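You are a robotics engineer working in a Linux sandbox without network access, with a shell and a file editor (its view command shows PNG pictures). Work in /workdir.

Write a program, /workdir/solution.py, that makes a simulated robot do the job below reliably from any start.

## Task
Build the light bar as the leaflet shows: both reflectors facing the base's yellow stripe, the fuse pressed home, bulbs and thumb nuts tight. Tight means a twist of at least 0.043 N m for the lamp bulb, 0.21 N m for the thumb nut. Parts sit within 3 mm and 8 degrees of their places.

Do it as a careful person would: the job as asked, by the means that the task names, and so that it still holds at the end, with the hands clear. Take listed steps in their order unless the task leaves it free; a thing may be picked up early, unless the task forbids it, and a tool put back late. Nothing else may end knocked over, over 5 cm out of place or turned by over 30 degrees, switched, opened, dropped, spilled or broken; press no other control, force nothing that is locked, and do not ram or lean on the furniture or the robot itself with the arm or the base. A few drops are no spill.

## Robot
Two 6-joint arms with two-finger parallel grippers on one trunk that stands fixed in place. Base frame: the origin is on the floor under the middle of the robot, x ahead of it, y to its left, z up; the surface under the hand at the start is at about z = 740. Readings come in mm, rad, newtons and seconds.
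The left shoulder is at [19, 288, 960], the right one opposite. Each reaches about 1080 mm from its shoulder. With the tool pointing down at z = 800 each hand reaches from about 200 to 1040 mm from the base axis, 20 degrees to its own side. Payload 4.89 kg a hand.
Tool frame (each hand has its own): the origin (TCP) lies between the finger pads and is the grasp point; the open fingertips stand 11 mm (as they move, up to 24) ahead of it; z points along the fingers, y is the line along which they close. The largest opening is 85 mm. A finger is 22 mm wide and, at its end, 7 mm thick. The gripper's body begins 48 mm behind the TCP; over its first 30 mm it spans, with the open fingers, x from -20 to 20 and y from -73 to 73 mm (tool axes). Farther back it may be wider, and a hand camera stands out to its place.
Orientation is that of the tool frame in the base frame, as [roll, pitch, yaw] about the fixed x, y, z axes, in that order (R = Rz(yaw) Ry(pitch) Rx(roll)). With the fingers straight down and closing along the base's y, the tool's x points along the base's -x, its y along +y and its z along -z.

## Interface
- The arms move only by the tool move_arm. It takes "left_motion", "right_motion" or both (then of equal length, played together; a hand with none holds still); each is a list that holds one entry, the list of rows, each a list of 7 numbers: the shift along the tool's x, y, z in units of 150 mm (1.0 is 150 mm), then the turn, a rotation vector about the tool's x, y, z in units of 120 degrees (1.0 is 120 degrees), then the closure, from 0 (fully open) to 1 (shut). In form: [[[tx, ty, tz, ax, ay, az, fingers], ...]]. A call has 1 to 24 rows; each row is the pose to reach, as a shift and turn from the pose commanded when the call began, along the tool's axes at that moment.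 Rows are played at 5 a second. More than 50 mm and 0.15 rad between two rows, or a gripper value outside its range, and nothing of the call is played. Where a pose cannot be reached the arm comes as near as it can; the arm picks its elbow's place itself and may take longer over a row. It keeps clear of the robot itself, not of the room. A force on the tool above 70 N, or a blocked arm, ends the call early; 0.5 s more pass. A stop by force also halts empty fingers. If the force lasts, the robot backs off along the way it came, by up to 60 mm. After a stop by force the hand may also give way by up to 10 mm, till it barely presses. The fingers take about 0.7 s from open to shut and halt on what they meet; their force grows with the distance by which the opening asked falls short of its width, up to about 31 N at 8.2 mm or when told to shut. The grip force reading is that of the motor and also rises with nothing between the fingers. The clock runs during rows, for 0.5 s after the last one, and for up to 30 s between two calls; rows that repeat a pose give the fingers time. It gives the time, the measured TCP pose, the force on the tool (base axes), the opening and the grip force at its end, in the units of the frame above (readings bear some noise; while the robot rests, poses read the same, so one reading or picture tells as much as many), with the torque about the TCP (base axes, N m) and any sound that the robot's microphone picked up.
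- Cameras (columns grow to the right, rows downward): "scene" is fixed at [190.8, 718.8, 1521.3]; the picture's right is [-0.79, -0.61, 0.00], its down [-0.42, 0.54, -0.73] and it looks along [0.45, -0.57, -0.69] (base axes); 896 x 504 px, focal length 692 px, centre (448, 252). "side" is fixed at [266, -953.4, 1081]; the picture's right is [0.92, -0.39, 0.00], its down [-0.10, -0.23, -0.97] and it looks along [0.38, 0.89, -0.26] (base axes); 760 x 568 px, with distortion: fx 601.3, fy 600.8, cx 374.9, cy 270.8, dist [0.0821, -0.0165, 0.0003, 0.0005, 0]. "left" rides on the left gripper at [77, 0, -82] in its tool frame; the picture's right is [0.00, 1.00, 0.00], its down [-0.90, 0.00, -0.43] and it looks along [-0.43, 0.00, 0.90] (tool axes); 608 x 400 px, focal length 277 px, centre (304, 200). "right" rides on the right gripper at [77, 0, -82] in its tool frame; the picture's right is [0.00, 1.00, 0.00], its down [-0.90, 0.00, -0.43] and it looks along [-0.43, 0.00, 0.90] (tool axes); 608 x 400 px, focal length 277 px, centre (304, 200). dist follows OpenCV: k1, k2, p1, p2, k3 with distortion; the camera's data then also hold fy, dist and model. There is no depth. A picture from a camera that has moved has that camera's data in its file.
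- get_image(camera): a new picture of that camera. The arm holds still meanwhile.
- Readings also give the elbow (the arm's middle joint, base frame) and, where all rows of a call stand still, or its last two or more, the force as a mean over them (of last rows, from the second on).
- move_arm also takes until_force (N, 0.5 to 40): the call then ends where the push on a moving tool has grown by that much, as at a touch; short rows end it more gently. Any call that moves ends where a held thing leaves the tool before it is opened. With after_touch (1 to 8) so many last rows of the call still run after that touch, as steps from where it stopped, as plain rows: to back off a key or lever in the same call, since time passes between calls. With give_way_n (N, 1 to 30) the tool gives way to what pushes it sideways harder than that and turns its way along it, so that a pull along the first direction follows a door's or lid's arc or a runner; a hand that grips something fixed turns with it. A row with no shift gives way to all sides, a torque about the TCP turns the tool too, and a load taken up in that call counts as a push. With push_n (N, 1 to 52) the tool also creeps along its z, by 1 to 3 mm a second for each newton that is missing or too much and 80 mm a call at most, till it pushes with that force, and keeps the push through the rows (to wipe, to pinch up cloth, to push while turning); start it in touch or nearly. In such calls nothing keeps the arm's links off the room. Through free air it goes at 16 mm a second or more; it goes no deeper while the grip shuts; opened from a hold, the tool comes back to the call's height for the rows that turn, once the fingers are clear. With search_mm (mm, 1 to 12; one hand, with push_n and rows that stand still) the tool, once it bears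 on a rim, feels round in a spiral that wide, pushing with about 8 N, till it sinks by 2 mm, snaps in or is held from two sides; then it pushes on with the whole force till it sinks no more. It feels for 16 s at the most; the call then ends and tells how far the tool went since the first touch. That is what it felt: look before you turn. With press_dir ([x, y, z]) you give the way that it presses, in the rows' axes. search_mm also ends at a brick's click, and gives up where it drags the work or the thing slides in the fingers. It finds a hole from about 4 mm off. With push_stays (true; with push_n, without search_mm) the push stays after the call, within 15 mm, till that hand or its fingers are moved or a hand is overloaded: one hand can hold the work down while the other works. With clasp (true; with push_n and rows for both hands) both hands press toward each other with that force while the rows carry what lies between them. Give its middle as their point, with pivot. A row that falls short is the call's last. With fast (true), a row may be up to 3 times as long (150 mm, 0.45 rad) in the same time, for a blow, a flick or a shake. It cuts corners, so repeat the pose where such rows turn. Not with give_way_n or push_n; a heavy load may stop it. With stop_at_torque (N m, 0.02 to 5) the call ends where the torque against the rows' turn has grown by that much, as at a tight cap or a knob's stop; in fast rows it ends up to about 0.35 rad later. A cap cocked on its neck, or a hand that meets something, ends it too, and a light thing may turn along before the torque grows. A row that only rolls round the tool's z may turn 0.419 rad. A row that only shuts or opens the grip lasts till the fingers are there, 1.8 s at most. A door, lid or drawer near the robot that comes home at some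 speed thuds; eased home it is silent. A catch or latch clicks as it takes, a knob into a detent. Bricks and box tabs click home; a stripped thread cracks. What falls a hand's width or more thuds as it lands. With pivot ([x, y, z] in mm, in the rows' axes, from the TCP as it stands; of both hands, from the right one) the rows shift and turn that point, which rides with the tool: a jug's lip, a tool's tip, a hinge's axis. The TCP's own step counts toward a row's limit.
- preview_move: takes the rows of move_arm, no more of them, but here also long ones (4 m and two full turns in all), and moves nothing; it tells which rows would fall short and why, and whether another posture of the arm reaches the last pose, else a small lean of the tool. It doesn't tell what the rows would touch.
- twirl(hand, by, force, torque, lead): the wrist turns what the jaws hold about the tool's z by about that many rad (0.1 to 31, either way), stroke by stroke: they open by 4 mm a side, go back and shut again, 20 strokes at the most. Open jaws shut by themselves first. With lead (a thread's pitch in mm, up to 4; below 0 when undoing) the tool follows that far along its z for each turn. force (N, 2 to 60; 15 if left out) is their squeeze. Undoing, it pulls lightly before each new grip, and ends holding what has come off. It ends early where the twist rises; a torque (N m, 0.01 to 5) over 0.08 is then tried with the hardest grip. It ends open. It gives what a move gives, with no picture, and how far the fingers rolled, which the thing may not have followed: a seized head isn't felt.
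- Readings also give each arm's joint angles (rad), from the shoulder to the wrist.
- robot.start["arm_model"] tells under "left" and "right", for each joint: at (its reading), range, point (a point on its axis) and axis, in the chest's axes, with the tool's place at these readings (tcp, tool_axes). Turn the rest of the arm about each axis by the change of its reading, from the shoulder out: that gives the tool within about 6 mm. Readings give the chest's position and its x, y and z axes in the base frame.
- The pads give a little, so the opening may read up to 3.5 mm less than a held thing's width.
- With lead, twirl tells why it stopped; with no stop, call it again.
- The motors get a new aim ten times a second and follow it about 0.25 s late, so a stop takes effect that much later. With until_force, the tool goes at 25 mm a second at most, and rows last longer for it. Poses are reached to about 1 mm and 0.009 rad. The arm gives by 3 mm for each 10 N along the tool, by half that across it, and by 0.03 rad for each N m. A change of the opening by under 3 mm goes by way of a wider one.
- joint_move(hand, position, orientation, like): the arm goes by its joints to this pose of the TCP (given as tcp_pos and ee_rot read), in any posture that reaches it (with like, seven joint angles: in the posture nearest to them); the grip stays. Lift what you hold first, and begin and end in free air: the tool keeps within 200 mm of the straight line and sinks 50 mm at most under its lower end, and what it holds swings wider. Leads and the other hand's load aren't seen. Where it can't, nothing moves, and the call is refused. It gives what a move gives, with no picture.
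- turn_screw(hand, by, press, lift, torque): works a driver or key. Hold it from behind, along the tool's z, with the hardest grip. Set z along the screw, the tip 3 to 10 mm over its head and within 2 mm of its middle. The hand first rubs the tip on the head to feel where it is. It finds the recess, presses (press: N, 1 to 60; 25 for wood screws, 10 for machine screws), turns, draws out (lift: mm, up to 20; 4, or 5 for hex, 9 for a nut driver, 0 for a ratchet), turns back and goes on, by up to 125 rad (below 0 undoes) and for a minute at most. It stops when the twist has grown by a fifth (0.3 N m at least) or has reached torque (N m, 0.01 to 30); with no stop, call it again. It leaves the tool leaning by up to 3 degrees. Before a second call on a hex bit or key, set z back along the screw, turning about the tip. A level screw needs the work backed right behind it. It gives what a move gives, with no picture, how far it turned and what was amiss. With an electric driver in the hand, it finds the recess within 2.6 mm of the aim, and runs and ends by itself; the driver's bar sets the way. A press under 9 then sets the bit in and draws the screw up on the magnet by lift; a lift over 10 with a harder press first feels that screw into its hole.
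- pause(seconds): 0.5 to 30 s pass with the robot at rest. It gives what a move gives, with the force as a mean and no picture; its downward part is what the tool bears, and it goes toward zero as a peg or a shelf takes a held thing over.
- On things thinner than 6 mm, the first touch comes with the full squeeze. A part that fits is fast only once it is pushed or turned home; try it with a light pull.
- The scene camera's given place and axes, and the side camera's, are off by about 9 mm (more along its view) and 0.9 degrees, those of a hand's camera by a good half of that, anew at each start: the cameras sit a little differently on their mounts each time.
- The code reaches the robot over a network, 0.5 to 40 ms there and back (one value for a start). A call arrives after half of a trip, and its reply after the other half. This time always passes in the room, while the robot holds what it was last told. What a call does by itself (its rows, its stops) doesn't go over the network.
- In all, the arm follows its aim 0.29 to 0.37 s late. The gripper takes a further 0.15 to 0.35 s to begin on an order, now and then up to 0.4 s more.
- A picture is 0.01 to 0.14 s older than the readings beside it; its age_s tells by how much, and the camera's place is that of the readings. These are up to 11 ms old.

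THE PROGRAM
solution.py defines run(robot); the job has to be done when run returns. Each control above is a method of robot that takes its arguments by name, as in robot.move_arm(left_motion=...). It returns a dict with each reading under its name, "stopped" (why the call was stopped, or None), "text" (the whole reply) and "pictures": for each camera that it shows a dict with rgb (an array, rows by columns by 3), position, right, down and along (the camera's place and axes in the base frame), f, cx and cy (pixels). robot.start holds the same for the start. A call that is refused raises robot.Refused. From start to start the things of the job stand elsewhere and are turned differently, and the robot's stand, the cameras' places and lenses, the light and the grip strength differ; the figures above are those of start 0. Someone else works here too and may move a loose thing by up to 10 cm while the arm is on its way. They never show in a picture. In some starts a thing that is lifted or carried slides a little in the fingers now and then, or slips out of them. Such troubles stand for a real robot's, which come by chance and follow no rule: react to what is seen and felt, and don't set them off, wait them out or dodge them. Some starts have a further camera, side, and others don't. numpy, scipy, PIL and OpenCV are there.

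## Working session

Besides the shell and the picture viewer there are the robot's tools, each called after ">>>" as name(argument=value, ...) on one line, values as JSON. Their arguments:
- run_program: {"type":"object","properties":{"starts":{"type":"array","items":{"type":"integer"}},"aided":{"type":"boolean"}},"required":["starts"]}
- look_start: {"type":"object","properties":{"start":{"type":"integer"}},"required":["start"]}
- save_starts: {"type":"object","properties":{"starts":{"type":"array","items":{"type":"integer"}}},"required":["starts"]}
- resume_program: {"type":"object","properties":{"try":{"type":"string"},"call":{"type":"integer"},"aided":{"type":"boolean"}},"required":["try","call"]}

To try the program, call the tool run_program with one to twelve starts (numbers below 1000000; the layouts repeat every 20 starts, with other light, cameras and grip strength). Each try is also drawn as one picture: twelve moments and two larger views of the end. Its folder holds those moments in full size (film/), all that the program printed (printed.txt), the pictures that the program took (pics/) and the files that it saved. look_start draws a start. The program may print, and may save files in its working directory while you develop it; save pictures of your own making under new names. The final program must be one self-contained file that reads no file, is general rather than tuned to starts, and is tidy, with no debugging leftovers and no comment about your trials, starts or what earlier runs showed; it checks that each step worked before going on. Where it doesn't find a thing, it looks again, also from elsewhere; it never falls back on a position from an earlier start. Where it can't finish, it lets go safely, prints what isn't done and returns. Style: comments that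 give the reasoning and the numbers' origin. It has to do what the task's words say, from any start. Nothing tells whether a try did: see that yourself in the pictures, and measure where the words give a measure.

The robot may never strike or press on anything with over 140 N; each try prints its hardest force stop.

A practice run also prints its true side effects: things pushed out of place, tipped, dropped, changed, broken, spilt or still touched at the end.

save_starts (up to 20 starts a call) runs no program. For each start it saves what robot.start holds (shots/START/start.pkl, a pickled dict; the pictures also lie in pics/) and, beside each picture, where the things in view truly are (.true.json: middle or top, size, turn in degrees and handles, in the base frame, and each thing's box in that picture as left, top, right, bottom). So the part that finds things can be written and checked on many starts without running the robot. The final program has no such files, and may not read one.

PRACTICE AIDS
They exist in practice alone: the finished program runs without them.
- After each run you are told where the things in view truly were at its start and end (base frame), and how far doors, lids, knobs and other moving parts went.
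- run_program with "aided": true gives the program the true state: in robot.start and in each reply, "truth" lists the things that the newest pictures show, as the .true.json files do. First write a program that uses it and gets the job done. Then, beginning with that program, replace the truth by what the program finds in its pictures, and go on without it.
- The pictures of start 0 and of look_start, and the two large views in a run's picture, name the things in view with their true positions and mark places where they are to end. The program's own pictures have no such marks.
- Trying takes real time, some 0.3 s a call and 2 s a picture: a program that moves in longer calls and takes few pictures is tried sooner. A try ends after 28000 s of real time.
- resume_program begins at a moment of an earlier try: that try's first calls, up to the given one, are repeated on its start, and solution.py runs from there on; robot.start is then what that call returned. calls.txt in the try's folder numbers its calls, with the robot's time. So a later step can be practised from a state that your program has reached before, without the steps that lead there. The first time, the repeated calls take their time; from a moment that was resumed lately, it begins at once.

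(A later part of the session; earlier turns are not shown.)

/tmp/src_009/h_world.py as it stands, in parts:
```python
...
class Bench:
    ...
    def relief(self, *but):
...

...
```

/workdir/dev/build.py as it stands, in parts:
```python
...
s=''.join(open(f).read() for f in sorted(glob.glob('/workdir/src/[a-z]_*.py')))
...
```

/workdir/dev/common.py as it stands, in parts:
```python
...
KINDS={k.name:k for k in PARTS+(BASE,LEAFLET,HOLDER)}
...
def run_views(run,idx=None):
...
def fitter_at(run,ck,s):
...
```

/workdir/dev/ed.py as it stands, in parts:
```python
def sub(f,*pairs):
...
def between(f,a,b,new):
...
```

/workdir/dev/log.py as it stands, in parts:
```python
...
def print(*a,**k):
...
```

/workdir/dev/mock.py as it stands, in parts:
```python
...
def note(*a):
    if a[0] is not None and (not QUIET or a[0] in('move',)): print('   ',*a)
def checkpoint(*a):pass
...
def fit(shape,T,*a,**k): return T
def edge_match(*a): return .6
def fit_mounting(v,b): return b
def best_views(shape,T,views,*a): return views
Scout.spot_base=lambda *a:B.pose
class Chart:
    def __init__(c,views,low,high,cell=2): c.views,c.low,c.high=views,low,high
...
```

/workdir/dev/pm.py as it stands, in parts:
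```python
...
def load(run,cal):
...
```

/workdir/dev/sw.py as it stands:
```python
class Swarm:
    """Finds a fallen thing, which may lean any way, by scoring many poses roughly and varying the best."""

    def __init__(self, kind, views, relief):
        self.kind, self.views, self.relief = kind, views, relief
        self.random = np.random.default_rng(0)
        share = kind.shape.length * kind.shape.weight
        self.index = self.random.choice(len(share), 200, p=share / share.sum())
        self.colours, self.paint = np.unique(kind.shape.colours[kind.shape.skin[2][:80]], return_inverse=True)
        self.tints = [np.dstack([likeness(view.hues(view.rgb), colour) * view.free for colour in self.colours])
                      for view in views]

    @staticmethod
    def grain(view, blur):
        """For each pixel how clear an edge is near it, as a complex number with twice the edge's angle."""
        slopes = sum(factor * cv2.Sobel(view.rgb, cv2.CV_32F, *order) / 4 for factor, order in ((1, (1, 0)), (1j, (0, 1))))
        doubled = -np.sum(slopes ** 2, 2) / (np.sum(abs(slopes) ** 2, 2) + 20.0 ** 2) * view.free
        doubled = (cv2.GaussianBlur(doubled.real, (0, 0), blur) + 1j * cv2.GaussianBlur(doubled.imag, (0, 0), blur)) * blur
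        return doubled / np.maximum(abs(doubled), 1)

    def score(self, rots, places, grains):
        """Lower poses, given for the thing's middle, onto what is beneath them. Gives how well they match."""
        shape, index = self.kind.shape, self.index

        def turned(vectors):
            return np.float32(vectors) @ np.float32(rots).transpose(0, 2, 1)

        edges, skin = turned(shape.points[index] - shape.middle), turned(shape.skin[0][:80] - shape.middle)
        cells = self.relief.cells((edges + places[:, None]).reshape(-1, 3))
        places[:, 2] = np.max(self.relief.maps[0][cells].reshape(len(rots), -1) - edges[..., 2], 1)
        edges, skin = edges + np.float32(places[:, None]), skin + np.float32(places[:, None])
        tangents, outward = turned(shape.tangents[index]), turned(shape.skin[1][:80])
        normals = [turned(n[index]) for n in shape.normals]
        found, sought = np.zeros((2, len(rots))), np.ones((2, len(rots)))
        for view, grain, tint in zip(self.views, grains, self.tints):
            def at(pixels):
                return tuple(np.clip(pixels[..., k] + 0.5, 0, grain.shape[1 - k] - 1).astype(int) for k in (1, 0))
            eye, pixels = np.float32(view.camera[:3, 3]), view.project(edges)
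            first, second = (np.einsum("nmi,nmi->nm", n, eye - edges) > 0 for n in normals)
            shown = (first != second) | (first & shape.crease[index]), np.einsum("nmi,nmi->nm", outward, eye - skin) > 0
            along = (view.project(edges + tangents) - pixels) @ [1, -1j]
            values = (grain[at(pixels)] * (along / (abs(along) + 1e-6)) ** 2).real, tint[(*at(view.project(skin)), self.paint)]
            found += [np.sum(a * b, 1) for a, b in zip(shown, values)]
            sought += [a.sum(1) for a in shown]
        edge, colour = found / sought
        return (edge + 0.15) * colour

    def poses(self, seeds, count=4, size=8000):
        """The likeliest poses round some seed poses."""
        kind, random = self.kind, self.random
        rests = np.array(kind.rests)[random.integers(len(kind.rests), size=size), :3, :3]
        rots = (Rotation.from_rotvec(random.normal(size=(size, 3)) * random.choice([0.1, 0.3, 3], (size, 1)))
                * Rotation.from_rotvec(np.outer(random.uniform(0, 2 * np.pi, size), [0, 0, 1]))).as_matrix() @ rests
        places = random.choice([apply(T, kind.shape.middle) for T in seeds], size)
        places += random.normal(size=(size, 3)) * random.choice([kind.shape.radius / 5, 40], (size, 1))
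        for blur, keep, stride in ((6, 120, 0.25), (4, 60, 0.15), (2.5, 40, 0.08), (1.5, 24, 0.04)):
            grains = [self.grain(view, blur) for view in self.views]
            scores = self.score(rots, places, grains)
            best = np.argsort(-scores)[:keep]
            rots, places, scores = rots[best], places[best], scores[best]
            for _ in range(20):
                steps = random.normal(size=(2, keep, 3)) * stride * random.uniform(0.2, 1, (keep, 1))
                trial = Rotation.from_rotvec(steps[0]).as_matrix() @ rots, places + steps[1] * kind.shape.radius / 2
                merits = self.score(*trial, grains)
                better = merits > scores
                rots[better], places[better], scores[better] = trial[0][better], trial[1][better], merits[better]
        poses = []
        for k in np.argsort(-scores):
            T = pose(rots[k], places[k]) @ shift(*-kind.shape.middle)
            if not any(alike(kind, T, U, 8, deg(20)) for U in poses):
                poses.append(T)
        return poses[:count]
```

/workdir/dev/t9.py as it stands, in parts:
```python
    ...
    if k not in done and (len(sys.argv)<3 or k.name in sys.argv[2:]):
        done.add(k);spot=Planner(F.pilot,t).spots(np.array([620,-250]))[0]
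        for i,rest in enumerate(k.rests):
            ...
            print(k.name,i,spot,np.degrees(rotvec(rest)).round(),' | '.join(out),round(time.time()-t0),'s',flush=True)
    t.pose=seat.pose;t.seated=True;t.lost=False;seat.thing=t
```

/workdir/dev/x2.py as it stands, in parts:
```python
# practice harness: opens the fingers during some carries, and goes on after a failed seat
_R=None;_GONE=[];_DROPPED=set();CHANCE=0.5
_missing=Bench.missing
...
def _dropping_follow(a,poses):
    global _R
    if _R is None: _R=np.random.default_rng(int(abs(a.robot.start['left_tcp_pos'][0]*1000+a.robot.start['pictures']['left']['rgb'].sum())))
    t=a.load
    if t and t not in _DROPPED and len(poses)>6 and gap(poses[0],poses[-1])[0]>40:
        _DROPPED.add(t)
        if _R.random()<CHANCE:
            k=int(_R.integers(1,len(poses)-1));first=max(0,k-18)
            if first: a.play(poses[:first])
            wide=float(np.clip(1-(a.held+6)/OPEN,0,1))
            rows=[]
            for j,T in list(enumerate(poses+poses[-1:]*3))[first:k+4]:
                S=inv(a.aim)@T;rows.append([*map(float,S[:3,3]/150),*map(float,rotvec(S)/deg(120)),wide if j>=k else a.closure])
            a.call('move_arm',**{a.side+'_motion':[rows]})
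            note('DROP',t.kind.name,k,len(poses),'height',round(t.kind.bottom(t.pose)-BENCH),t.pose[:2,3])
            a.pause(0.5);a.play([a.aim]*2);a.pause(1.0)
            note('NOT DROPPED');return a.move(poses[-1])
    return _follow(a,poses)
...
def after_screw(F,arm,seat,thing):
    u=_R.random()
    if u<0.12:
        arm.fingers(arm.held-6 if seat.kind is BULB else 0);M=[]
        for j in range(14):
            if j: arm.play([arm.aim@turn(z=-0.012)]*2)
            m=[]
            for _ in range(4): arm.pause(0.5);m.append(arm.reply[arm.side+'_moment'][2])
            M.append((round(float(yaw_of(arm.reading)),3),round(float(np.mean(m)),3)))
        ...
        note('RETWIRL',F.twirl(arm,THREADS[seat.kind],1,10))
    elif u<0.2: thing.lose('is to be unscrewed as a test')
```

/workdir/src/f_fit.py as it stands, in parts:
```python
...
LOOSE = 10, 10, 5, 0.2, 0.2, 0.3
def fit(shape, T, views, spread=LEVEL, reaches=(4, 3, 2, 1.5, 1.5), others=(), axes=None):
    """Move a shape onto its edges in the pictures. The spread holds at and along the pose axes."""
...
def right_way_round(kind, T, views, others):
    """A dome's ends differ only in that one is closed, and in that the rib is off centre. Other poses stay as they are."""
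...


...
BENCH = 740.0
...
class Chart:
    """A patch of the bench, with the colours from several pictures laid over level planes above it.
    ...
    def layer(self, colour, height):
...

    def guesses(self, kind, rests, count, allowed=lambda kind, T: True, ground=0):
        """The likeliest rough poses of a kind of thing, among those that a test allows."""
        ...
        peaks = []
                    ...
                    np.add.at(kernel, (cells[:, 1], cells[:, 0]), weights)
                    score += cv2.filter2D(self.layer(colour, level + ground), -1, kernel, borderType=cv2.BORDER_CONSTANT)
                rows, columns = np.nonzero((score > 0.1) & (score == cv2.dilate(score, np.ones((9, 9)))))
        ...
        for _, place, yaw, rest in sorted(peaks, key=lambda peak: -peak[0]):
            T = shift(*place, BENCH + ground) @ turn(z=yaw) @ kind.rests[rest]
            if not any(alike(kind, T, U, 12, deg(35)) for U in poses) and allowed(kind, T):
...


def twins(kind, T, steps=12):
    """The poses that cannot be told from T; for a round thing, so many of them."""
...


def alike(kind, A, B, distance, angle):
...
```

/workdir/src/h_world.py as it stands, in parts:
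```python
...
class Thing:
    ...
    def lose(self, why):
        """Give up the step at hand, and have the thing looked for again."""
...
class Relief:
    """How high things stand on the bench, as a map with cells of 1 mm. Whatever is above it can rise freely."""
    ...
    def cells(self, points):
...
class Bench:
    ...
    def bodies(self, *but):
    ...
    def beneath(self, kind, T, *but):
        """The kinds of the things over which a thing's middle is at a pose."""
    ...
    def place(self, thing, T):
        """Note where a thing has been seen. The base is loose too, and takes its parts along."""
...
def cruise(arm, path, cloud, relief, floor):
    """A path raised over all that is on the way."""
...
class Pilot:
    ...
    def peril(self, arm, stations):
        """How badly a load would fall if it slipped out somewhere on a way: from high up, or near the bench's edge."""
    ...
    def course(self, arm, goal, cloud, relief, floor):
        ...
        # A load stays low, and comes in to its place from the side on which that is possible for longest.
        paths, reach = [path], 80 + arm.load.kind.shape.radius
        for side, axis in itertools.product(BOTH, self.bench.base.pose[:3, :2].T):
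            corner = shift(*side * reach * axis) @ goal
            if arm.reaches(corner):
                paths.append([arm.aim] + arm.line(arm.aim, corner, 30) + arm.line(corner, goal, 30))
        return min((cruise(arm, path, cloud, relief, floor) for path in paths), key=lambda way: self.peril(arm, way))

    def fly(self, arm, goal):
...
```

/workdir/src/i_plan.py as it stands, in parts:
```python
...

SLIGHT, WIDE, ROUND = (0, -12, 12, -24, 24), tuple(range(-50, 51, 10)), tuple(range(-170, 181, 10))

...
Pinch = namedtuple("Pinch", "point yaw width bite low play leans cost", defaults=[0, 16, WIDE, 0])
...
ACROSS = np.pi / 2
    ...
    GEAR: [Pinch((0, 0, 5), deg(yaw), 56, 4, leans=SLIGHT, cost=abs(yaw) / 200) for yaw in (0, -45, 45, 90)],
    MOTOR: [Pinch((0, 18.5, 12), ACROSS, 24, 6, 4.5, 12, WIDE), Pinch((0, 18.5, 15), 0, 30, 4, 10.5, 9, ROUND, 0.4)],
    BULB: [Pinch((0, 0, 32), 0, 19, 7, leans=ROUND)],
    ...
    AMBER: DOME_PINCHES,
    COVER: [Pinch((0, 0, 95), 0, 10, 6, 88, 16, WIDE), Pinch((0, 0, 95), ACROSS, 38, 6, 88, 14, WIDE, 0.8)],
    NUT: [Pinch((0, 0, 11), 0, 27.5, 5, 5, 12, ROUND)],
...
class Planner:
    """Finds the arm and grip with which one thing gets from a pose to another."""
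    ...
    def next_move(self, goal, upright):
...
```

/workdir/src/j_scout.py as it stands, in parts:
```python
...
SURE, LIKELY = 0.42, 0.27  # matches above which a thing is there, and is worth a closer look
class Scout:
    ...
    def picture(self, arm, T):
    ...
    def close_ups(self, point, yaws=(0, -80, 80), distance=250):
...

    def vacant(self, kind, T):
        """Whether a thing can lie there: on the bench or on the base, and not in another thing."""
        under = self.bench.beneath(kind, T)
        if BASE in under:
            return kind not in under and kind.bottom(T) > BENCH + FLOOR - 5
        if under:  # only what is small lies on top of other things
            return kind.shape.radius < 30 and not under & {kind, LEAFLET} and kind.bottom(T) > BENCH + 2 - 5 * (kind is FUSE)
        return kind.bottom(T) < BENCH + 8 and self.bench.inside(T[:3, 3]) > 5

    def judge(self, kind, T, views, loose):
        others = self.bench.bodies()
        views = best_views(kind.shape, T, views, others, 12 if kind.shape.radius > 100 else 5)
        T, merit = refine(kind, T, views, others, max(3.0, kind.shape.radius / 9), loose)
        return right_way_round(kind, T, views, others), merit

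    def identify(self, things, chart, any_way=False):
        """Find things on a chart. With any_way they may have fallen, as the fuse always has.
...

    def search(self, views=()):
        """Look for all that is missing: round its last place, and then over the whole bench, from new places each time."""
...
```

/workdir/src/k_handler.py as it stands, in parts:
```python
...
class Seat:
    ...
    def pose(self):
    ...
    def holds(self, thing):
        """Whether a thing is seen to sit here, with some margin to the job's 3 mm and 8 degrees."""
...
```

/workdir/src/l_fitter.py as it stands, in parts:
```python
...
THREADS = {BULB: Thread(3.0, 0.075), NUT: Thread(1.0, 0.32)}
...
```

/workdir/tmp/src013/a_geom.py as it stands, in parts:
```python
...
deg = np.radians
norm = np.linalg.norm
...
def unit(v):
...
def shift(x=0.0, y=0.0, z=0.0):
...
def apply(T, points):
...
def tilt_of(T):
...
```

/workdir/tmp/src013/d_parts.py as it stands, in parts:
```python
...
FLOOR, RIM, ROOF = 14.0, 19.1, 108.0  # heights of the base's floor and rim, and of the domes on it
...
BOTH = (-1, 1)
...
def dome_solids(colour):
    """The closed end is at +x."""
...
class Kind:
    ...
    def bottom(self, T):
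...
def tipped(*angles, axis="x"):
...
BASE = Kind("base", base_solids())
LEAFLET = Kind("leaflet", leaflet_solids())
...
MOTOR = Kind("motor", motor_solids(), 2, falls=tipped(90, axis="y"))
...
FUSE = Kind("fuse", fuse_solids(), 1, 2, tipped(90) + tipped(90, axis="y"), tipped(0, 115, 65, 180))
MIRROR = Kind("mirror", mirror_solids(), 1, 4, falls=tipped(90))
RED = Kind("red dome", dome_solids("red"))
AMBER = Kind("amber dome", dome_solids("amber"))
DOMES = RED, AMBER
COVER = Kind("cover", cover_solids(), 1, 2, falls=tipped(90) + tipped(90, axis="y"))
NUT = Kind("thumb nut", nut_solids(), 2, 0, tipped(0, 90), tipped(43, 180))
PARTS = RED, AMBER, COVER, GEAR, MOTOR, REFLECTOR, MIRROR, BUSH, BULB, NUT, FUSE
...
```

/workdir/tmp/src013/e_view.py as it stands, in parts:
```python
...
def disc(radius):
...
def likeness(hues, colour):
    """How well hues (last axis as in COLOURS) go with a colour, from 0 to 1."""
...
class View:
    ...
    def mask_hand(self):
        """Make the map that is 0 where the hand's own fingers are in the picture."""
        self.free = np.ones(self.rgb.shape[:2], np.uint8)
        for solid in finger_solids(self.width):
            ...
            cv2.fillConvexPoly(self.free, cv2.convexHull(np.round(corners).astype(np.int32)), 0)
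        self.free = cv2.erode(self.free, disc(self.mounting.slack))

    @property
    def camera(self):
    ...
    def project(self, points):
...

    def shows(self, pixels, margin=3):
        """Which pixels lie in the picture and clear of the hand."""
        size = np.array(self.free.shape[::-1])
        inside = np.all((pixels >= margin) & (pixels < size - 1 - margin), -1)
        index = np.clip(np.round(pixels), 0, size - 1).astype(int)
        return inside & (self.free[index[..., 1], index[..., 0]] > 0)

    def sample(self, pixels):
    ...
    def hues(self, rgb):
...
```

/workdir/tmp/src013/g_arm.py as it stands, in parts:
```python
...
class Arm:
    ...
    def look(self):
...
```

```bash
cd /workdir/dev; cat > /tmp/e.py <<'EOF'
from ed import *
sub('f_fit.py',
'def guesses(self, kind, rests, count, allowed=lambda kind, T: True, ground=0):','def guesses(self, kind, rests, count, allowed=lambda kind, T: True):',
'self.layer(colour, level + ground)','self.layer(colour, level)',
'shift(*place, BENCH + ground)','shift(*place, BENCH)',
'''def twins(kind, T''','''class Swarm:
    """Finds a thing that has fallen onto others and may lean any way: it scores many poses roughly, and varies the best."""

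    def __init__(self, kind, views, relief):
        self.kind, self.views, self.relief = kind, views, relief
        self.random = np.random.default_rng(0)
        share = kind.shape.length * kind.shape.weight
        self.index = self.random.choice(len(share), 200, p=share / share.sum())
        self.skin, self.outward, owner = (column[:80] for column in kind.shape.skin)
        colours, self.paint = np.unique(kind.shape.colours[owner], return_inverse=True)
        self.tints = [np.dstack([likeness(view.hues(view.rgb), colour) for colour in colours]) for view in views]

    @staticmethod
    def grain(view, blur):
        """For each pixel how clear an edge runs near it, as a complex number with twice the edge's angle."""
        slopes = (cv2.Sobel(view.rgb, cv2.CV_32F, 1, 0) + 1j * cv2.Sobel(view.rgb, cv2.CV_32F, 0, 1)) / 4
        edges = -np.sum(slopes ** 2, 2) / (np.sum(abs(slopes) ** 2, 2) + 20.0 ** 2) * view.free
        edges = blur * (cv2.GaussianBlur(edges.real, (0, 0), blur) + 1j * cv2.GaussianBlur(edges.imag, (0, 0), blur))
        return edges / np.maximum(abs(edges), 1)

    def score(self, rots, places, grains):
        """Lower poses of the thing's middle till it touches what is beneath. Gives how well they match the pictures."""
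        shape, index = self.kind.shape, self.index
        edges, tangents, *normals, skin, outward = (
            np.float32(vectors) @ np.float32(rots).transpose(0, 2, 1) for vectors in
            (shape.points[index] - shape.middle, shape.tangents[index], *(n[index] for n in shape.normals),
             self.skin - shape.middle, self.outward))
        ground = self.relief.maps[0][self.relief.cells((edges + places[:, None]).reshape(-1, 3))]
        places[:, 2] = np.max(ground.reshape(len(rots), -1) - edges[..., 2], 1)
        edges, skin = edges + np.float32(places[:, None]), skin + np.float32(places[:, None])
        found, sought = np.zeros((2, len(rots))), np.full((2, len(rots)), 10.0)
        for view, grain, tint in zip(self.views, grains, self.tints):
            eye, pixels = np.float32(view.camera[:3, 3]), (view.project(edges), view.project(skin))
            first, second = (np.sum(n * (eye - edges), 2) > 0 for n in normals)
            facing = (first != second) | (first & shape.crease[index]), np.sum(outward * (eye - skin), 2) > 0
            along = unit(view.project(edges + tangents) - pixels[0]) @ [1, -1j]
            values = (grain[view.cells(pixels[0])] * along ** 2).real, tint[(*view.cells(pixels[1]), self.paint)]
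            for k in range(2):
                shown = facing[k] & view.shows(pixels[k])
                found[k] += np.sum(shown * values[k], 1)
                sought[k] += shown.sum(1)
        edge, colour = found / sought
        return (edge + 0.15) * colour

    def guesses(self, seeds, count=4, size=8000):
        """The likeliest poses near the places of some seed poses."""
        kind, random = self.kind, self.random
        leans = Rotation.from_rotvec(random.normal(size=(size, 3)) * random.choice([0.1, 0.3, 3], (size, 1)))
        yaws = Rotation.from_rotvec(random.uniform(0, 2 * np.pi, (size, 1)) * [0, 0, 1])
        rots = (leans * yaws).as_matrix() @ random.choice(kind.rests, size)[:, :3, :3]
        places = random.choice([apply(T, kind.shape.middle) for T in seeds], size)
        places += random.normal(size=(size, 3)) * random.choice([kind.shape.radius / 5, 40], (size, 1))
        for blur, keep, stride in ((6, 120, 0.25), (4, 60, 0.15), (2.5, 40, 0.08), (1.5, 24, 0.04)):
            grains = [self.grain(view, blur) for view in self.views]
            scores = self.score(rots, places, grains)
            best = np.argsort(-scores)[:keep]
            rots, places, scores = rots[best], places[best], scores[best]
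            for _ in range(20):
                turns, steps = random.normal(size=(2, keep, 3)) * stride * random.uniform(0.2, 1, (keep, 1))
                varied = Rotation.from_rotvec(turns).as_matrix() @ rots, places + steps * kind.shape.radius / 2
                merits = self.score(*varied, grains)
                better = merits > scores
                rots[better], places[better], scores[better] = varied[0][better], varied[1][better], merits[better]
        poses = []
        for k in np.argsort(-scores):
            T = pose(rots[k], places[k]) @ shift(*-kind.shape.middle)
            if not any(alike(kind, T, U, 8, deg(20)) for U in poses):
                poses.append(T)
        return [fit(kind.shape, T, self.views, LOOSE) for T in poses[:count]]


def twins(kind, T''')
sub('e_view.py',
'''    def shows(self, pixels, margin=3):
        """Which pixels lie in the picture and clear of the hand."""
        size = np.array(self.free.shape[::-1])
        inside = np.all((pixels >= margin) & (pixels < size - 1 - margin), -1)
        index = np.clip(np.round(pixels), 0, size - 1).astype(int)
        return inside & (self.free[index[..., 1], index[..., 0]] > 0)
''','''    def cells(self, pixels):
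        index = np.clip(np.round(pixels), 0, np.array(self.free.shape[::-1]) - 1).astype(int)
        return index[..., 1], index[..., 0]

    def shows(self, pixels):
        """Which pixels lie in the picture and clear of the hand."""
        return self.free[self.cells(pixels)] > 0
''',
'''        """Make the map that is 0 where the hand's own fingers are in the picture."""
''','''        """Make the map that is 0 where the hand's own fingers are in the picture, and along its border."""
''',
'''        self.free = cv2.erode(self.free, disc(self.mounting.slack))
''','''        self.free = np.pad(cv2.erode(self.free, disc(self.mounting.slack))[3:-4, 3:-4], (3, 4))
''')
between('j_scout.py','    def vacant(','    def judge(','''    def vacant(self, kind, T):
        """Whether there is room for a thing on the bench. The fuse, which topples easily, may lean on others."""
        under = self.bench.beneath(kind, T)
        if under:
            return kind is FUSE and not under & {BASE, LEAFLET} and kind.bottom(T) > BENCH - 3
        return kind.bottom(T) < BENCH + 8 and self.bench.inside(T[:3, 3]) > 5

    def unclaimed(self, kind, T):
        """Whether a pose is over the bench, and not that of a thing that is already known."""
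        known = (thing.pose for thing in self.bench.things if thing.kind is kind and not thing.lost)
        return self.bench.inside(T[:3, 3]) > 5 and not any(alike(kind, T, U, 15, np.pi) for U in known)

''')
between('j_scout.py','    def identify(','    def search(','''    def finds(self, things, chart, fallen):
        """Poses for some things of one kind, each with its match, the best first."""
        kind, last = things[0].kind, [thing.pose for thing in things if thing.pose is not None]
        loose = fallen or kind is FUSE
        guesses = last + chart.guesses(kind, [0], 3 * len(things) + 2, self.vacant)
        if loose:
            guesses += chart.guesses(kind, range(1, len(kind.rests)), 6, self.vacant)
        finds = [self.judge(kind, T, chart.views, loose) for T in guesses]
        if fallen and sum(merit > SURE + 0.05 and self.unclaimed(kind, T) for T, merit in finds) < len(things):
            if seeds := 3 * last + chart.guesses(kind, range(len(kind.rests)), 6, self.unclaimed):
                swarm = Swarm(kind, chart.views, Relief(self.bench.bodies()))
                finds += [self.judge(kind, T, chart.views, loose) for T in swarm.guesses(seeds)]
        finds.sort(key=lambda find: -find[1])
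        note("finds", kind.name, [(T[:3, 3].round().tolist(), round(np.degrees(tilt_of(T))), round(float(m), 2)) for T, m in finds[:5]])
        return finds

    def identify(self, things, chart, any_way=False):
        """Find things on a chart; with any_way, parts may have fallen. Doubtful finds get a closer look."""
        doubts = []
        for kind in dict.fromkeys(thing.kind for thing in things):
            wanted, fallen = [thing for thing in things if thing.kind is kind], any_way and kind in PARTS
            allowed = self.unclaimed if fallen else self.vacant
            for T, merit in self.finds(wanted, chart, fallen):
                if wanted and merit > SURE and allowed(kind, T):
                    self.bench.place(wanted.pop(), T)
                elif wanted and merit > LIKELY and kind is not LEAFLET:
                    doubts.append((wanted, kind, T, fallen, allowed))
        for wanted, kind, T, fallen, allowed in doubts:
            if wanted and allowed(kind, T):
                T, merit = self.judge(kind, T, self.close_ups(apply(T, kind.shape.middle)), fallen or kind is FUSE)
                note("doubt", kind.name, T[:3, 3], merit)
                if merit > (SURE + LIKELY) / 2 and allowed(kind, T):
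                    self.bench.place(wanted.pop(), T)

''')
sub('d_parts.py','''dome_solids("red"))''','''dome_solids("red"), falls=tipped(90))''','''dome_solids("amber"))''','''dome_solids("amber"), falls=tipped(90))''')
EOF
PYTHONPATH=. python /tmp/e.py; python build.py; rm sw.py
cat > t11.py <<'EOF'
# the search and the first plan, on the recorded falls
from common import *
import time,types
def note(*a):
    global LAST
    if a[0]=='finds' and a[1]==K.name: LAST=a[2][:1] and a[2][0][2]
Fs=pickle.load(open(os.environ.get('FALLS','/workdir/tmp/falls.pkl'),'rb'));cv2.setNumThreads(1)
def setup(n):
    f=Fs[n];V=list(run_views(f['run'],f['views']).values());K=KINDS[f['kind']]
    ck=sorted(int(re.findall(r'ck(\d+)',p)[0]) for p in glob.glob(f"/workdir/runs/{f['run']}/ck*.pkl"))[0]
    F=fitter_at(f['run'],ck,int(f['run'].split('start')[1]))
    for t,(name,T,lost,seated) in zip(F.bench.things,V[0].log['things']): t.pose,t.lost,t.seated=T,lost,seated
    return f,V,K,F,F.bench.things[f['n']]
def err(K,T,f):
    c,yaw,tilt,(lo,hi)=f['truth'];P=apply(T,K.shape.corners)
    return norm(apply(T,K.shape.middle)[:2]-c[:2]),P[:,2].min()-lo,np.degrees(tilt_of(T))
if __name__=='__main__':
  for n in map(int,sys.argv[1:]):
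    if n>=len(Fs) or not Fs[n]['truth'] or Fs[n]['truth'][3][0]<700: continue
    f,V,K,F,t=setup(n);S=F.scout;t0=time.time();S.close_ups=lambda *a:V
    S.identify([t],Chart(V,t.pose[:2,3]-220,t.pose[:2,3]+220),True);tilt=f['truth'][2]
    if t.lost: print(n,K.name,'tilt',tilt,'NOT FOUND',LAST,'away',round(err(K,t.pose,f)[0]),flush=True);continue
    d,z,a=err(K,t.pose,f);bad=d>4 or min(abs(a-tilt),abs(180-a-tilt))>7
    seat=next(s for s in F.seats if s.kind is K and not any(p.seated and s.holds(p) for p in F.bench.parts if p.kind is K))
    try: m=Planner(F.pilot,t).next_move(seat.pose,K in THREADS)
    except Trouble: m=None
    if bad or not m or len(sys.argv)<12: print(n,K.name,'tilt',tilt,f'd{d:.0f} z{z:.0f} t{a:.0f}',LAST,'NO PLAN' if not m else '',f'{time.time()-t0:.0f}s',flush=True)
EOF
(timeout 560 python t11.py $(seq 0 2 93) > /tmp/o1 2>&1 &  timeout 560 python t11.py $(seq 1 2 93) > /tmp/o2 2>&1; wait); cat /tmp/o1 /tmp/o2 | sort -n
```

```text
2171 lines
                                                                                                  ^^^^
                                                      ^^^^
    doubt mirror [847.54 153.43 775.1 ] 0.3162097663307903
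    finds amber dome [([788.0, -178.0, 761.0], 0, 0.68), ([788.0, -178.0, 761.0], 0, 0.63), ([788.0, -176.0, 795.0], 0, 0.12), ([865.0, -171.0, 740.0], 0, 0.09)]
    finds bulb [([609.0, 247.0, 750.0], 90, 0.65), ([560.0, 206.0, 750.0], 90, 0.37), ([618.0, 225.0, 750.0], 90, 0.16), ([556.0, 218.0, 742.0], 73, 0.16), ([587.0, 193.0, 750.0], 90, 0.12)]
    finds bulb [([664.0, 93.0, 763.0], 86, 0.62), ([664.0, 93.0, 764.0], 89, 0.61), ([671.0, 91.0, 784.0], 121, 0.37), ([887.0, 75.0, 811.0], 86, 0.17), ([850.0, 70.0, 750.0], 90, 0.14)]
    finds bulb [([691.0, 23.0, 740.0], 0, 0.57), ([921.0, 97.0, 740.0], 0, 0.14), ([930.0, -187.0, 740.0], 0, 0.1), ([764.0, 26.0, 819.0], 0, 0.08), ([684.0, 52.0, 750.0], 90, 0.07)]
    finds bush [([532.0, -193.0, 740.0], 0, 0.84), ([503.0, -399.0, 740.0], 0, 0.04), ([532.0, -192.0, 801.0], 0, 0.03), ([632.0, -191.0, 740.0], 0, 0.02), ([509.0, -270.0, 740.0], 0, 0.02)]
    finds bush [([586.0, -53.0, 740.0], 0, 0.81), ([842.0, -94.0, 740.0], 0, 0.05), ([841.0, -49.0, 740.0], 0, 0.04), ([841.0, -19.0, 740.0], 0, 0.04), ([842.0, -135.0, 740.0], 0, 0.03)]
    finds bush [([702.0, -14.0, 740.0], 0, 0.8), ([749.0, 27.0, 867.0], 0, 0.03), ([953.0, -3.0, 740.0], 0, 0.02), ([934.0, 72.0, 740.0], 0, 0.02), ([943.0, 40.0, 740.0], 0, 0.02)]
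    finds bush [([714.0, -99.0, 760.0], 17, 0.48), ([569.0, 9.0, 745.0], 3, 0.46), ([575.0, 9.0, 757.0], 23, 0.26), ([750.0, -48.0, 860.0], 0, 0.05), ([893.0, -48.0, 740.0], 0, 0.03)]
    finds cover [([761.0, -313.0, 747.0], 6, 0.61), ([761.0, -347.0, 743.0], 6, 0.18), ([761.0, -279.0, 749.0], 4, 0.17), ([831.0, -252.0, 768.0], 90, 0.08), ([830.0, -233.0, 768.0], 90, 0.08)]
    finds gear [([545.0, -321.0, 740.0], 0, 0.67), ([545.0, -321.0, 740.0], 0, 0.66), ([545.0, -321.0, 740.0], 0, 0.66), ([545.0, -321.0, 740.0], 0, 0.66), ([578.0, -339.0, 740.0], 0, 0.05)]
    finds gear [([781.0, 139.0, 740.0], 0, 0.67), ([781.0, 139.0, 740.0], 0, 0.67), ([781.0, 139.0, 740.0], 0, 0.67), ([784.0, 53.0, 818.0], 0, 0.06), ([918.0, -47.0, 740.0], 0, 0.05)]
    finds mirror [([848.0, 153.0, 775.0], 94, 0.29), ([852.0, 167.0, 770.0], 89, 0.23), ([855.0, 173.0, 766.0], 70, 0.18), ([838.0, 113.0, 783.0], 98, 0.16), ([839.0, 97.0, 753.0], 90, 0.14)]
    finds motor [([525.0, -227.0, 740.0], 0, 0.72), ([534.0, -226.0, 748.0], 86, 0.6), ([518.0, -258.0, 752.0], 90, 0.25), ([544.0, -241.0, 740.0], 0, 0.23), ([511.0, -245.0, 740.0], 0, 0.18)]
    finds motor [([783.0, -223.0, 745.0], 10, 0.49), ([789.0, -230.0, 753.0], 88, 0.48), ([752.0, -240.0, 752.0], 90, 0.26), ([757.0, -224.0, 740.0], 0, 0.2), ([760.0, -242.0, 740.0], 13, 0.18)]
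    finds red dome [([782.0, 18.0, 760.0], 16, 0.68), ([782.0, 18.0, 760.0], 16, 0.61), ([782.0, 18.0, 760.0], 16, 0.59), ([788.0, 30.0, 744.0], 6, 0.23), ([788.0, 29.0, 744.0], 6, 0.22)]
    finds reflector [([1037.0, -134.0, 871.0], 138, 0.43), ([1006.0, -180.0, 851.0], 116, 0.27), ([994.0, -95.0, 838.0], 98, 0.25), ([1016.0, -65.0, 840.0], 93, 0.18), ([981.0, -85.0, 767.0], 90, 0.12)]
    finds reflector [([575.0, -601.0, 740.0], 0, 0.72), ([576.0, -597.0, 740.0], 0, 0.24), ([575.0, -601.0, 740.0], 0, 0.16), ([575.0, -601.0, 740.0], 0, 0.15), ([575.0, -601.0, 740.0], 0, 0.11)]
    finds reflector [([730.0, 484.0, 740.0], 0, 0.59), ([731.0, 480.0, 740.0], 0, 0.23), ([731.0, 495.0, 756.0], 110, 0.16), ([715.0, 443.0, 767.0], 90, 0.08), ([734.0, 482.0, 740.0], 0, 0.06)]
    if bad or not m or len(sys.argv)<12: print(n,K.name,'tilt',tilt,f'd{d:.0f} z{z:.0f} t{a:.0f}',LAST,'NO PLAN' if not m else '',f'{time.time()-t0:.0f}s',flush=True)
    if t.lost: print(n,K.name,'tilt',tilt,'NOT FOUND',LAST,'away',round(err(K,t.pose,f)[0]),flush=True);continue
  File "/workdir/dev/t11.py", line 22, in <module>
  File "/workdir/dev/t11.py", line 27, in <module>
NameError: name 'LAST' is not defined
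NameError: name 'LAST' is not defined
Traceback (most recent call last):
Traceback (most recent call last):
```

```bash
cd /workdir/dev; sed -i 's/^Fs=pickle/import common;common.note=note\nFs=pickle/' t11.py
(timeout 570 python t11.py $(seq 0 2 93) > /tmp/o1 2>&1 &  timeout 570 python t11.py $(seq 1 2 93) > /tmp/o2 2>&1; wait); cat /tmp/o1 /tmp/o2 | sort -n | cut -c1-200
```

```text
5 mirror tilt 74.0 NOT FOUND 0.29 away 55
11 bulb tilt 90.0 NOT FOUND 0.21 away 355
17 motor tilt 179.0 d3 z-3 t65 0.43  15s
19 bulb tilt 90.0 d2 z2 t90 0.6 NO PLAN 24s
29 reflector tilt 124.0 d1 z17 t123 0.58 NO PLAN 17s
36 reflector tilt 84.0 d259 z59 t138 0.43 NO PLAN 17s
37 mirror tilt 90.0 d0 z-0 t90 0.66 NO PLAN 11s
47 bulb tilt 90.0 d1 z3 t90 0.64 NO PLAN 22s
54 reflector tilt 98.0 NOT FOUND 0.24 away 121
55 reflector tilt 90.0 d359 z25 t102 0.36 NO PLAN 18s
58 motor tilt 64.0 NOT FOUND 0.21 away 12
59 motor tilt 0.0 NOT FOUND 0.3 away 272
64 mirror tilt 94.0 NOT FOUND 0.29 away 104
68 motor tilt 90.0 NOT FOUND 0.31 away 72
70 reflector tilt 103.0 d1 z11 t101 0.54 NO PLAN 13s
76 motor tilt 33.0 NOT FOUND 0.41 away 51
77 bulb tilt 75.0 NOT FOUND 0.27 away 55
82 motor tilt 90.0 NOT FOUND 0.15 away 102
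85 reflector tilt 0.0 d320 z-77 t106 0.42  16s
87 mirror tilt 0.0 d252 z12 t81 0.35  8s
93 reflector tilt 110.0 NOT FOUND 0.26 away 132
```

```bash
cd /workdir/dev; cat > /tmp/e.py <<'EOF'
from ed import *
sub('f_fit.py',
'def guesses(self, kind, rests, count, allowed=lambda kind, T: True):','def guesses(self, kind, rests, count, allowed=lambda kind, T: True, ground=0):',
'self.layer(colour, level)','self.layer(colour, level + ground)',
'shift(*place, BENCH)','shift(*place, BENCH + ground)',
'return [fit(kind.shape, T, self.views, LOOSE) for T in poses[:count]]','return poses[:count]')
between('j_scout.py','    def finds(','    def identify(','''    def finds(self, things, chart, fallen):
        """Poses for some things of one kind, each with its match, the best first."""
        kind, last = things[0].kind, [thing.pose for thing in things if thing.pose is not None]
        loose = fallen or kind is FUSE
        guesses = last + chart.guesses(kind, [0], 3 * len(things) + 2, self.vacant)
        if loose:
            guesses += chart.guesses(kind, range(1, len(kind.rests)), 6, self.vacant)
        finds = [self.judge(kind, T, chart.views, loose) for T in guesses]
        if fallen and last and sum(merit > 0.5 and self.unclaimed(kind, T) for T, merit in finds) < len(things):
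            finds += [self.judge(kind, T, chart.views, loose) for T in self.perches(kind, last, chart)]
        finds.sort(key=lambda find: -find[1])
        note("finds", kind.name, [(T[:3, 3].round().tolist(), round(np.degrees(tilt_of(T))), round(float(m), 2)) for T, m in finds[:5]])
        return finds

    def perches(self, kind, last, chart):
        """Rough poses for a part that does not lie flat on the bench, but on other things near its last place."""
        def near(kind, T):
            return self.unclaimed(kind, T) and any(norm((T - U)[:2, 3]) < 150 for U in last)

        seeds = chart.guesses(kind, range(len(kind.rests)), 6, near, FLOOR)
        return seeds + Swarm(kind, chart.views, Relief(self.bench.bodies())).guesses(seeds + 3 * last)

''')
EOF
PYTHONPATH=. python /tmp/e.py; python build.py
(timeout 570 python t11.py 5 17 29 36 54 55 58 8 > /tmp/o1 2>&1 &  timeout 570 python t11.py 64 68 76 77 82 85 87 93 44 > /tmp/o2 2>&1; wait); cat /tmp/o1 /tmp/o2 | sort -n | cut -c1-200
```

```text
2177 lines
5 mirror tilt 74.0 d173 z-9 t90 0.39 NO PLAN 18s
8 bush tilt 24.0 d2 z2 t22 0.66  9s
17 motor tilt 179.0 d1 z-0 t0 0.53  16s
29 reflector tilt 124.0 d1 z17 t123 0.51 NO PLAN 18s
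36 reflector tilt 84.0 NOT FOUND 0.33 away 63
44 gear tilt 163.0 d2 z8 t15 0.43  20s
54 reflector tilt 98.0 NOT FOUND 0.24 away 121
55 reflector tilt 90.0 NOT FOUND 0.13 away 404
58 motor tilt 64.0 d1 z-1 t62 0.53  12s
64 mirror tilt 94.0 d327 z4 t95 0.44 NO PLAN 10s
68 motor tilt 90.0 d0 z-0 t90 0.7 NO PLAN 15s
76 motor tilt 33.0 d1 z-0 t34 0.58  13s
77 bulb tilt 75.0 d1 z6 t76 0.53  9s
82 motor tilt 90.0 d1 z-0 t90 0.57  13s
85 reflector tilt 0.0 NOT FOUND 0.16 away 57
87 mirror tilt 0.0 NOT FOUND 0.2 away 1
93 reflector tilt 110.0 d0 z19 t110 0.51 NO PLAN 16s
```

```bash
cd /workdir/dev; cat > /tmp/e.py <<'EOF'
from ed import *
sub('j_scout.py','seeds = chart.guesses(kind, range(len(kind.rests)), 6, near, FLOOR)','seeds = [T for rest in range(len(kind.rests)) for T in chart.guesses(kind, [rest], 3, near, FLOOR)]')
sub('i_plan.py','ACROSS, 24, 6, 4.5, 12, WIDE)','ACROSS, 24, 6, 4.5, 12, ROUND)')
EOF
PYTHONPATH=. python /tmp/e.py; python build.py
(timeout 570 python t11.py 36 68 87 93 > /tmp/o1 2>&1 &  timeout 570 python t9.py 0 "red dome" cover motor > /tmp/o2 2>&1; wait); cat /tmp/o1 /tmp/o2 | cut -c1-400
```

```text
2177 lines
36 reflector tilt 84.0 d1 z-1 t83 0.45  25s
68 motor tilt 90.0 d0 z-1 t90 0.67  14s
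87 mirror tilt 0.0 d1 z-0 t0 0.67  10s
93 reflector tilt 110.0 d1 z17 t109 0.47  21s
motor 1 [ 455 -360] [ 0. 90.  0.] [w30 h11 0/0][w30 h5 40/50] | [w30 h5 50/40][w24 h8 30/30] | [w30 h11 0/0][w30 h5 50/40] | [w30 h5 60/30][w24 h8 30/30] 9 s
red dome 1 [ 620 -555] [90.  0.  0.] [w74 h9 40/50] | [w74 h9 40/50] | [w74 h9 40/50] | [w74 h9 40/50] 1 s
cover 1 [ 530 -315] [90.  0.  0.] [w38 h7 50/40] | [w38 h7 40/50] | [w38 h7 50/40] | NONE 1 s
cover 2 [ 530 -315] [ 0. 90.  0.] NONE | [w10 h7 50/40] | NONE | [w10 h7 50/40] 2 s
```

```bash
cd /workdir/dev; cat > /tmp/e.py <<'EOF'
from ed import *
sub('i_plan.py','tuple(range(-50, 51, 10))','tuple(range(-60, 61, 10))',
'''Pinch((0, 0, 95), ACROSS, 38, 6, 88, 14, WIDE, 0.8)],''','''Pinch((0, 0, 95), ACROSS, 38, 6, 88, 14, WIDE, 0.8),
            Pinch((0, 0, 102.5), 0, 10, 6, leans=(-90, -75, 75, 90), cost=1),
            Pinch((0, 68.75, 10), 0, 2.5, 8, leans=tuple(range(120, 241, 15)), cost=3)],''')
sub('d_parts.py','''1, 2, falls=tipped(90) + tipped(90, axis="y"))''','''1, 2, tipped(0, 90, axis="y"), tipped(90, 170))''')
sub('dev/t9.py','''    t.pose=seat.pose;''','''    t.pose=seat.pose ;''',"np.array([620,-250]))[0]","np.array([620,-250]))[int(os.environ.get('SPOT',0))]")
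EOF
PYTHONPATH=. python /tmp/e.py; python build.py
(SPOT=3 timeout 570 python t9.py 0 "red dome" cover > /tmp/o1 2>&1 &  timeout 570 python t9.py 4 "red dome" cover > /tmp/o2 2>&1; wait); cat /tmp/o1 /tmp/o2 | cut -c1-400;  grep -h -A12 "===== cover" ../runs/010_start2[5-6]/log.txt | head -0; for k in "cover" "red dome" motor; do grep -h -B4 "## held $k" ../runs/010_start2[5-7]/log.txt | grep move_arm | sed -E 's/.*F (\[[^]]*\]).*/\1/' | head -4 | tr '\n' ' '; echo; done
```

```text
2179 lines
red dome 1 [ 890 -585] [90.  0.  0.] NONE | NONE | [w74 h9 40/50] | [w74 h9 40/50] 1 s
cover 1 [ 545 -390] [ 0. 90.  0.] [w10 h7 50/40] | [w10 h7 50/40] | [w10 h8 0/0][w10 h7 30/60] | [w10 h7 50/40] 2 s
cover 2 [ 545 -390] [90.  0.  0.] [w38 h7 50/40] | [w38 h7 50/40] | [w38 h7 50/40] | NONE 1 s
cover 3 [ 545 -390] [170.   0.   0.] [w2.5 h11 46/45][w10 h7 50/40] | [w2.5 h11 46/45][w10 h7 50/40] | [w2.5 h11 46/45][w10 h7 50/40] | [w2.5 h11 46/45][w10 h7 50/40] 4 s
red dome 1 [ 575 -405] [90.  0.  0.] [w74 h9 40/50] | [w74 h9 40/50] | [w74 h9 40/50] | NONE 1 s
cover 1 [ 560 -375] [ 0. 90.  0.] [w10 h7 50/40] | [w10 h7 50/40] | [w10 h8 0/0][w10 h7 50/40] | [w10 h7 50/40] 2 s
cover 2 [ 560 -375] [90.  0.  0.] [w38 h7 50/40] | [w38 h7 50/40] | [w38 h7 50/40] | NONE 1 s
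cover 3 [ 560 -375] [170.   0.   0.] [w2.5 h11 46/45][w10 h7 50/40] | [w2.5 h11 46/45][w10 h7 50/40] | [w2.5 h11 46/45][w10 h7 50/40] | [w2.5 h11 46/45][w10 h7 50/40] 3 s
```

```bash
cd /workdir/dev; cat > /tmp/e.py <<'EOF'
from ed import *
sub('i_plan.py','''            Pinch((0, 68.75, 10), 0''','''            Pinch((0, 68.75, 70), ACROSS, 56, 8, leans=(-110, -90, -70), cost=1),
            Pinch((0, 68.75, 10), 0''')
sub('dev/mock.py','def edge_match(*a): return .6','def edge_match(*a): return .6\ndef right_way_round(k,T,*a): return T\nclass Swarm:\n    def __init__(*a): pass\n    def guesses(*a): return []')
EOF
PYTHONPATH=. python /tmp/e.py; python build.py
(SPOT=3 timeout 570 python t9.py 0 cover > /tmp/o1 2>&1; timeout 400 python mock.py 8 1 0 >> /tmp/o1 2>&1 &  timeout 570 python mock.py 0 1 0.3 > /tmp/o2 2>&1; wait); cat /tmp/o1 /tmp/o2 | cut -c1-260 | grep -v "^    move"; grep -h -B6 "## held" ../runs/010_start25/log.txt | grep -E "move_arm|held" | sed -E 's/.*F (\[[^]]*\]).*/\1/' | grep -B1 -E "cover|dome|motor" | cut -c1-22 | tr '\n' ' '
```

```text
2180 lines
cover 1 [ 545 -390] [ 0. 90.  0.] [w10 h7 50/40] | [w10 h7 50/40] | [w10 h8 0/0][w10 h7 30/60] | [w10 h7 50/40] 1 s
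cover 2 [ 545 -390] [90.  0.  0.] [w38 h7 50/40] | [w38 h7 50/40] | [w38 h7 50/40] | [w56 h9 0/0][w38 h8 30/60] 1 s
cover 3 [ 545 -390] [170.   0.   0.] [w2.5 h11 46/45][w10 h7 50/40] | [w2.5 h11 46/45][w10 h7 50/40] | [w2.5 h11 46/45][w10 h7 50/40] | [w2.5 h11 46/45][w10 h7 50/40] 2 s
The light bar is built.
calls 528 sim 1111 cpu 36 unseated []
  * fell motor 100 tilt 0 
Trying again: the motor has slipped out of the fingers.
  * moved amber dome
Trying again: the amber dome is not where it was.
  * moved thumb nut
  * moved thumb nut
Trying again: the thumb nut is not where it was.
  * fell thumb nut 126 tilt 90 
Trying again: the thumb nut has slipped out of the fingers.
The light bar is built.
calls 707 sim 1367 cpu 44 unseated []
[0.5, 0.1, -0.6] ## held motor [-0.2    [0.4, 0.2, -0.4] ## held motor [-0.12   [0.0, -1.3, -0.9] ## held motor [-0.01 - [1.4, 0.3, -0.6] ## held motor [-0.24 - -- [0.1, -0.2, -2.2] ## held red dome [ 0.3 [-0.9, 0.8, -1.8] ## held red dome [-0.  [0.8, 0.2, -2.0] ## held amber dome [-0 [-0.2, -0.5, -1.3] ## held amber dome [0. [-0.5, 0.3, -1.4] ## held cover [ 0.67   [0.6, 0.3, -0.3] ## held cover [0.01 0. ## held cover [ 0.01 - 
```

```bash
cd /workdir/dev; cat > /tmp/e.py <<'EOF'
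from ed import *
sub('h_world.py','''        return min((cruise(arm, path, cloud, relief, floor) for path in paths), key=lambda way: self.peril(arm, way))
''','''        ways = [cruise(arm, path, cloud, relief, floor) for path in paths]
        note("ways", arm.load.kind.name, [(len(way), round(self.peril(arm, way)), round(max(arm.load.kind.bottom(T @ arm.in_hand) for T in way) - BENCH)) for way in ways])
        return min(ways, key=lambda way: self.peril(arm, way))
''')
sub('dev/mock.py',"a[0] in('move',)","a[0] in('move','ways')")
EOF
PYTHONPATH=. python /tmp/e.py; python build.py; cat d2.py
(timeout 400 python mock.py 8 1 0 > /tmp/o1 2>&1 &  timeout 570 python mock.py 11 1 0 > /tmp/o2 2>&1; wait); cat /tmp/o1 /tmp/o2 | cut -c1-260 | grep -E "dome|cover|motor|calls"
```

```text
2182 lines
from pm import *
import time,types
for s in map(int,sys.argv[1:]):
    t0=time.time();V,M,found=detected(s);b=Bench();b.place(b.base,dict(found)['base'])
    S=Scout(types.SimpleNamespace(bench=b));S.close_ups=lambda *a:[];m=b.base.pose[:2,3]
    ch=Chart(V,m-[400,800],m+[500,800],4);b.outline=ch.outline();print('== start',s)
    S.identify([b.leaflet],ch);print(time.time()-t0)
    S.identify(sorted((t for t in b.things if t.lost),key=lambda t:-t.kind.shape.radius),Chart(V,b.outline.min(0),b.outline.max(0)))
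    print('lost',[t.kind.name for t in b.things if t.lost],'wrong',[(k.name,U[:2,3]) for k,U in true_poses(s) if not any(t.kind is k and not t.lost and alike(k,t.pose,U,3,deg(4)) for t in b.things)],time.time()-t0)
    pickle.dump(({h:m.offset for h,m in M.items()},[(t.kind.name,t.pose) for t in b.things if not t.lost]),open(f'../tmp/det{s}.pkl','wb'))
import resource;print('RSS',resource.getrusage(0).ru_maxrss/1e3)
    ways motor [(20, 1554, 103), (23, 1162, 65), (23, 2243, 109)]
    ways motor [(16, 836, 64), (20, 1302, 75), (20, 831, 64), (21, 1761, 140)]
    ways red dome [(10, 1763, 215), (15, 706, 58), (23, 3151, 150), (22, 3661, 215)]
    ways amber dome [(24, 2658, 137), (31, 3490, 138), (31, 3467, 115)]
    ways cover [(15, 1853, 139), (20, 2202, 140), (20, 2328, 140)]
calls 528 sim 1111 cpu 32 unseated []
    ways motor [(13, 1212, 104), (20, 2407, 141), (15, 1436, 104), (15, 1459, 114), (20, 1954, 108)]
    ways motor [(22, 1529, 87), (26, 1497, 75), (26, 2192, 94)]
    ways red dome [(24, 1693, 109), (31, 1174, 58), (32, 1782, 139), (31, 3486, 140), (32, 5976, 275)]
    ways amber dome [(12, 977, 103), (25, 2757, 140), (21, 2519, 139), (13, 1342, 115)]
    ways cover [(14, 1834, 140), (20, 2213, 140), (20, 2331, 140)]
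calls 549 sim 1133 cpu 27 unseated []
```

```bash
cd /workdir/dev; cat > /tmp/e.py <<'EOF'
from ed import *
sub('h_world.py','''        paths, reach = [path], 80 + arm.load.kind.shape.radius
        for side, axis in itertools.product(BOTH, self.bench.base.pose[:3, :2].T):
            corner = shift(*side * reach * axis) @ goal
''','''        paths = [path]
        for side, reach, axis in itertools.product(BOTH, (25, 80), self.bench.base.pose[:3, :2].T):
            corner = shift(*side * (reach + arm.load.kind.shape.radius) * axis) @ goal
''')
sub('dev/x2.py',"CHANCE=0.5","CHANCE={RED:.7,AMBER:.7,COVER:.9,MOTOR:.3,FUSE:.3}",
"if _R.random()<CHANCE:","if _R.random()<CHANCE.get(t.kind,0):",
"k=int(_R.integers(1,len(poses)-1));","poses=poses+poses[-1:]*3;k=int(_R.integers(len(poses)//3,len(poses)-1));",
"    elif u<0.2: thing.lose('is to be unscrewed as a test')\n","")
EOF
PYTHONPATH=. python /tmp/e.py; python build.py x2.py; mkdir -p ../tmp/detbak; cp ../tmp/det*.pkl ../tmp/detbak/; sed -i '/pickle.dump/d' d2.py
(NOTES=0 timeout 500 python d2.py 0 1 4 8 > /tmp/o1 2>&1 &  NOTES=0 timeout 500 python d2.py 11 15 17 18 > /tmp/o2 2>&1; wait); cat /tmp/o1 /tmp/o2 | grep -E "lost|Error|line" | cut -c1-200
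```

```text
2231 lines
lost [] wrong [] 46.48346400260925
lost [] wrong [] 43.020050048828125
lost [] wrong [] 40.461498498916626
lost [] wrong [] 41.63759136199951
lost [] wrong [] 43.32917642593384
lost [] wrong [] 38.66944479942322
lost ['fuse'] wrong [] 42.982938051223755
lost [] wrong [] 41.83359408378601
```

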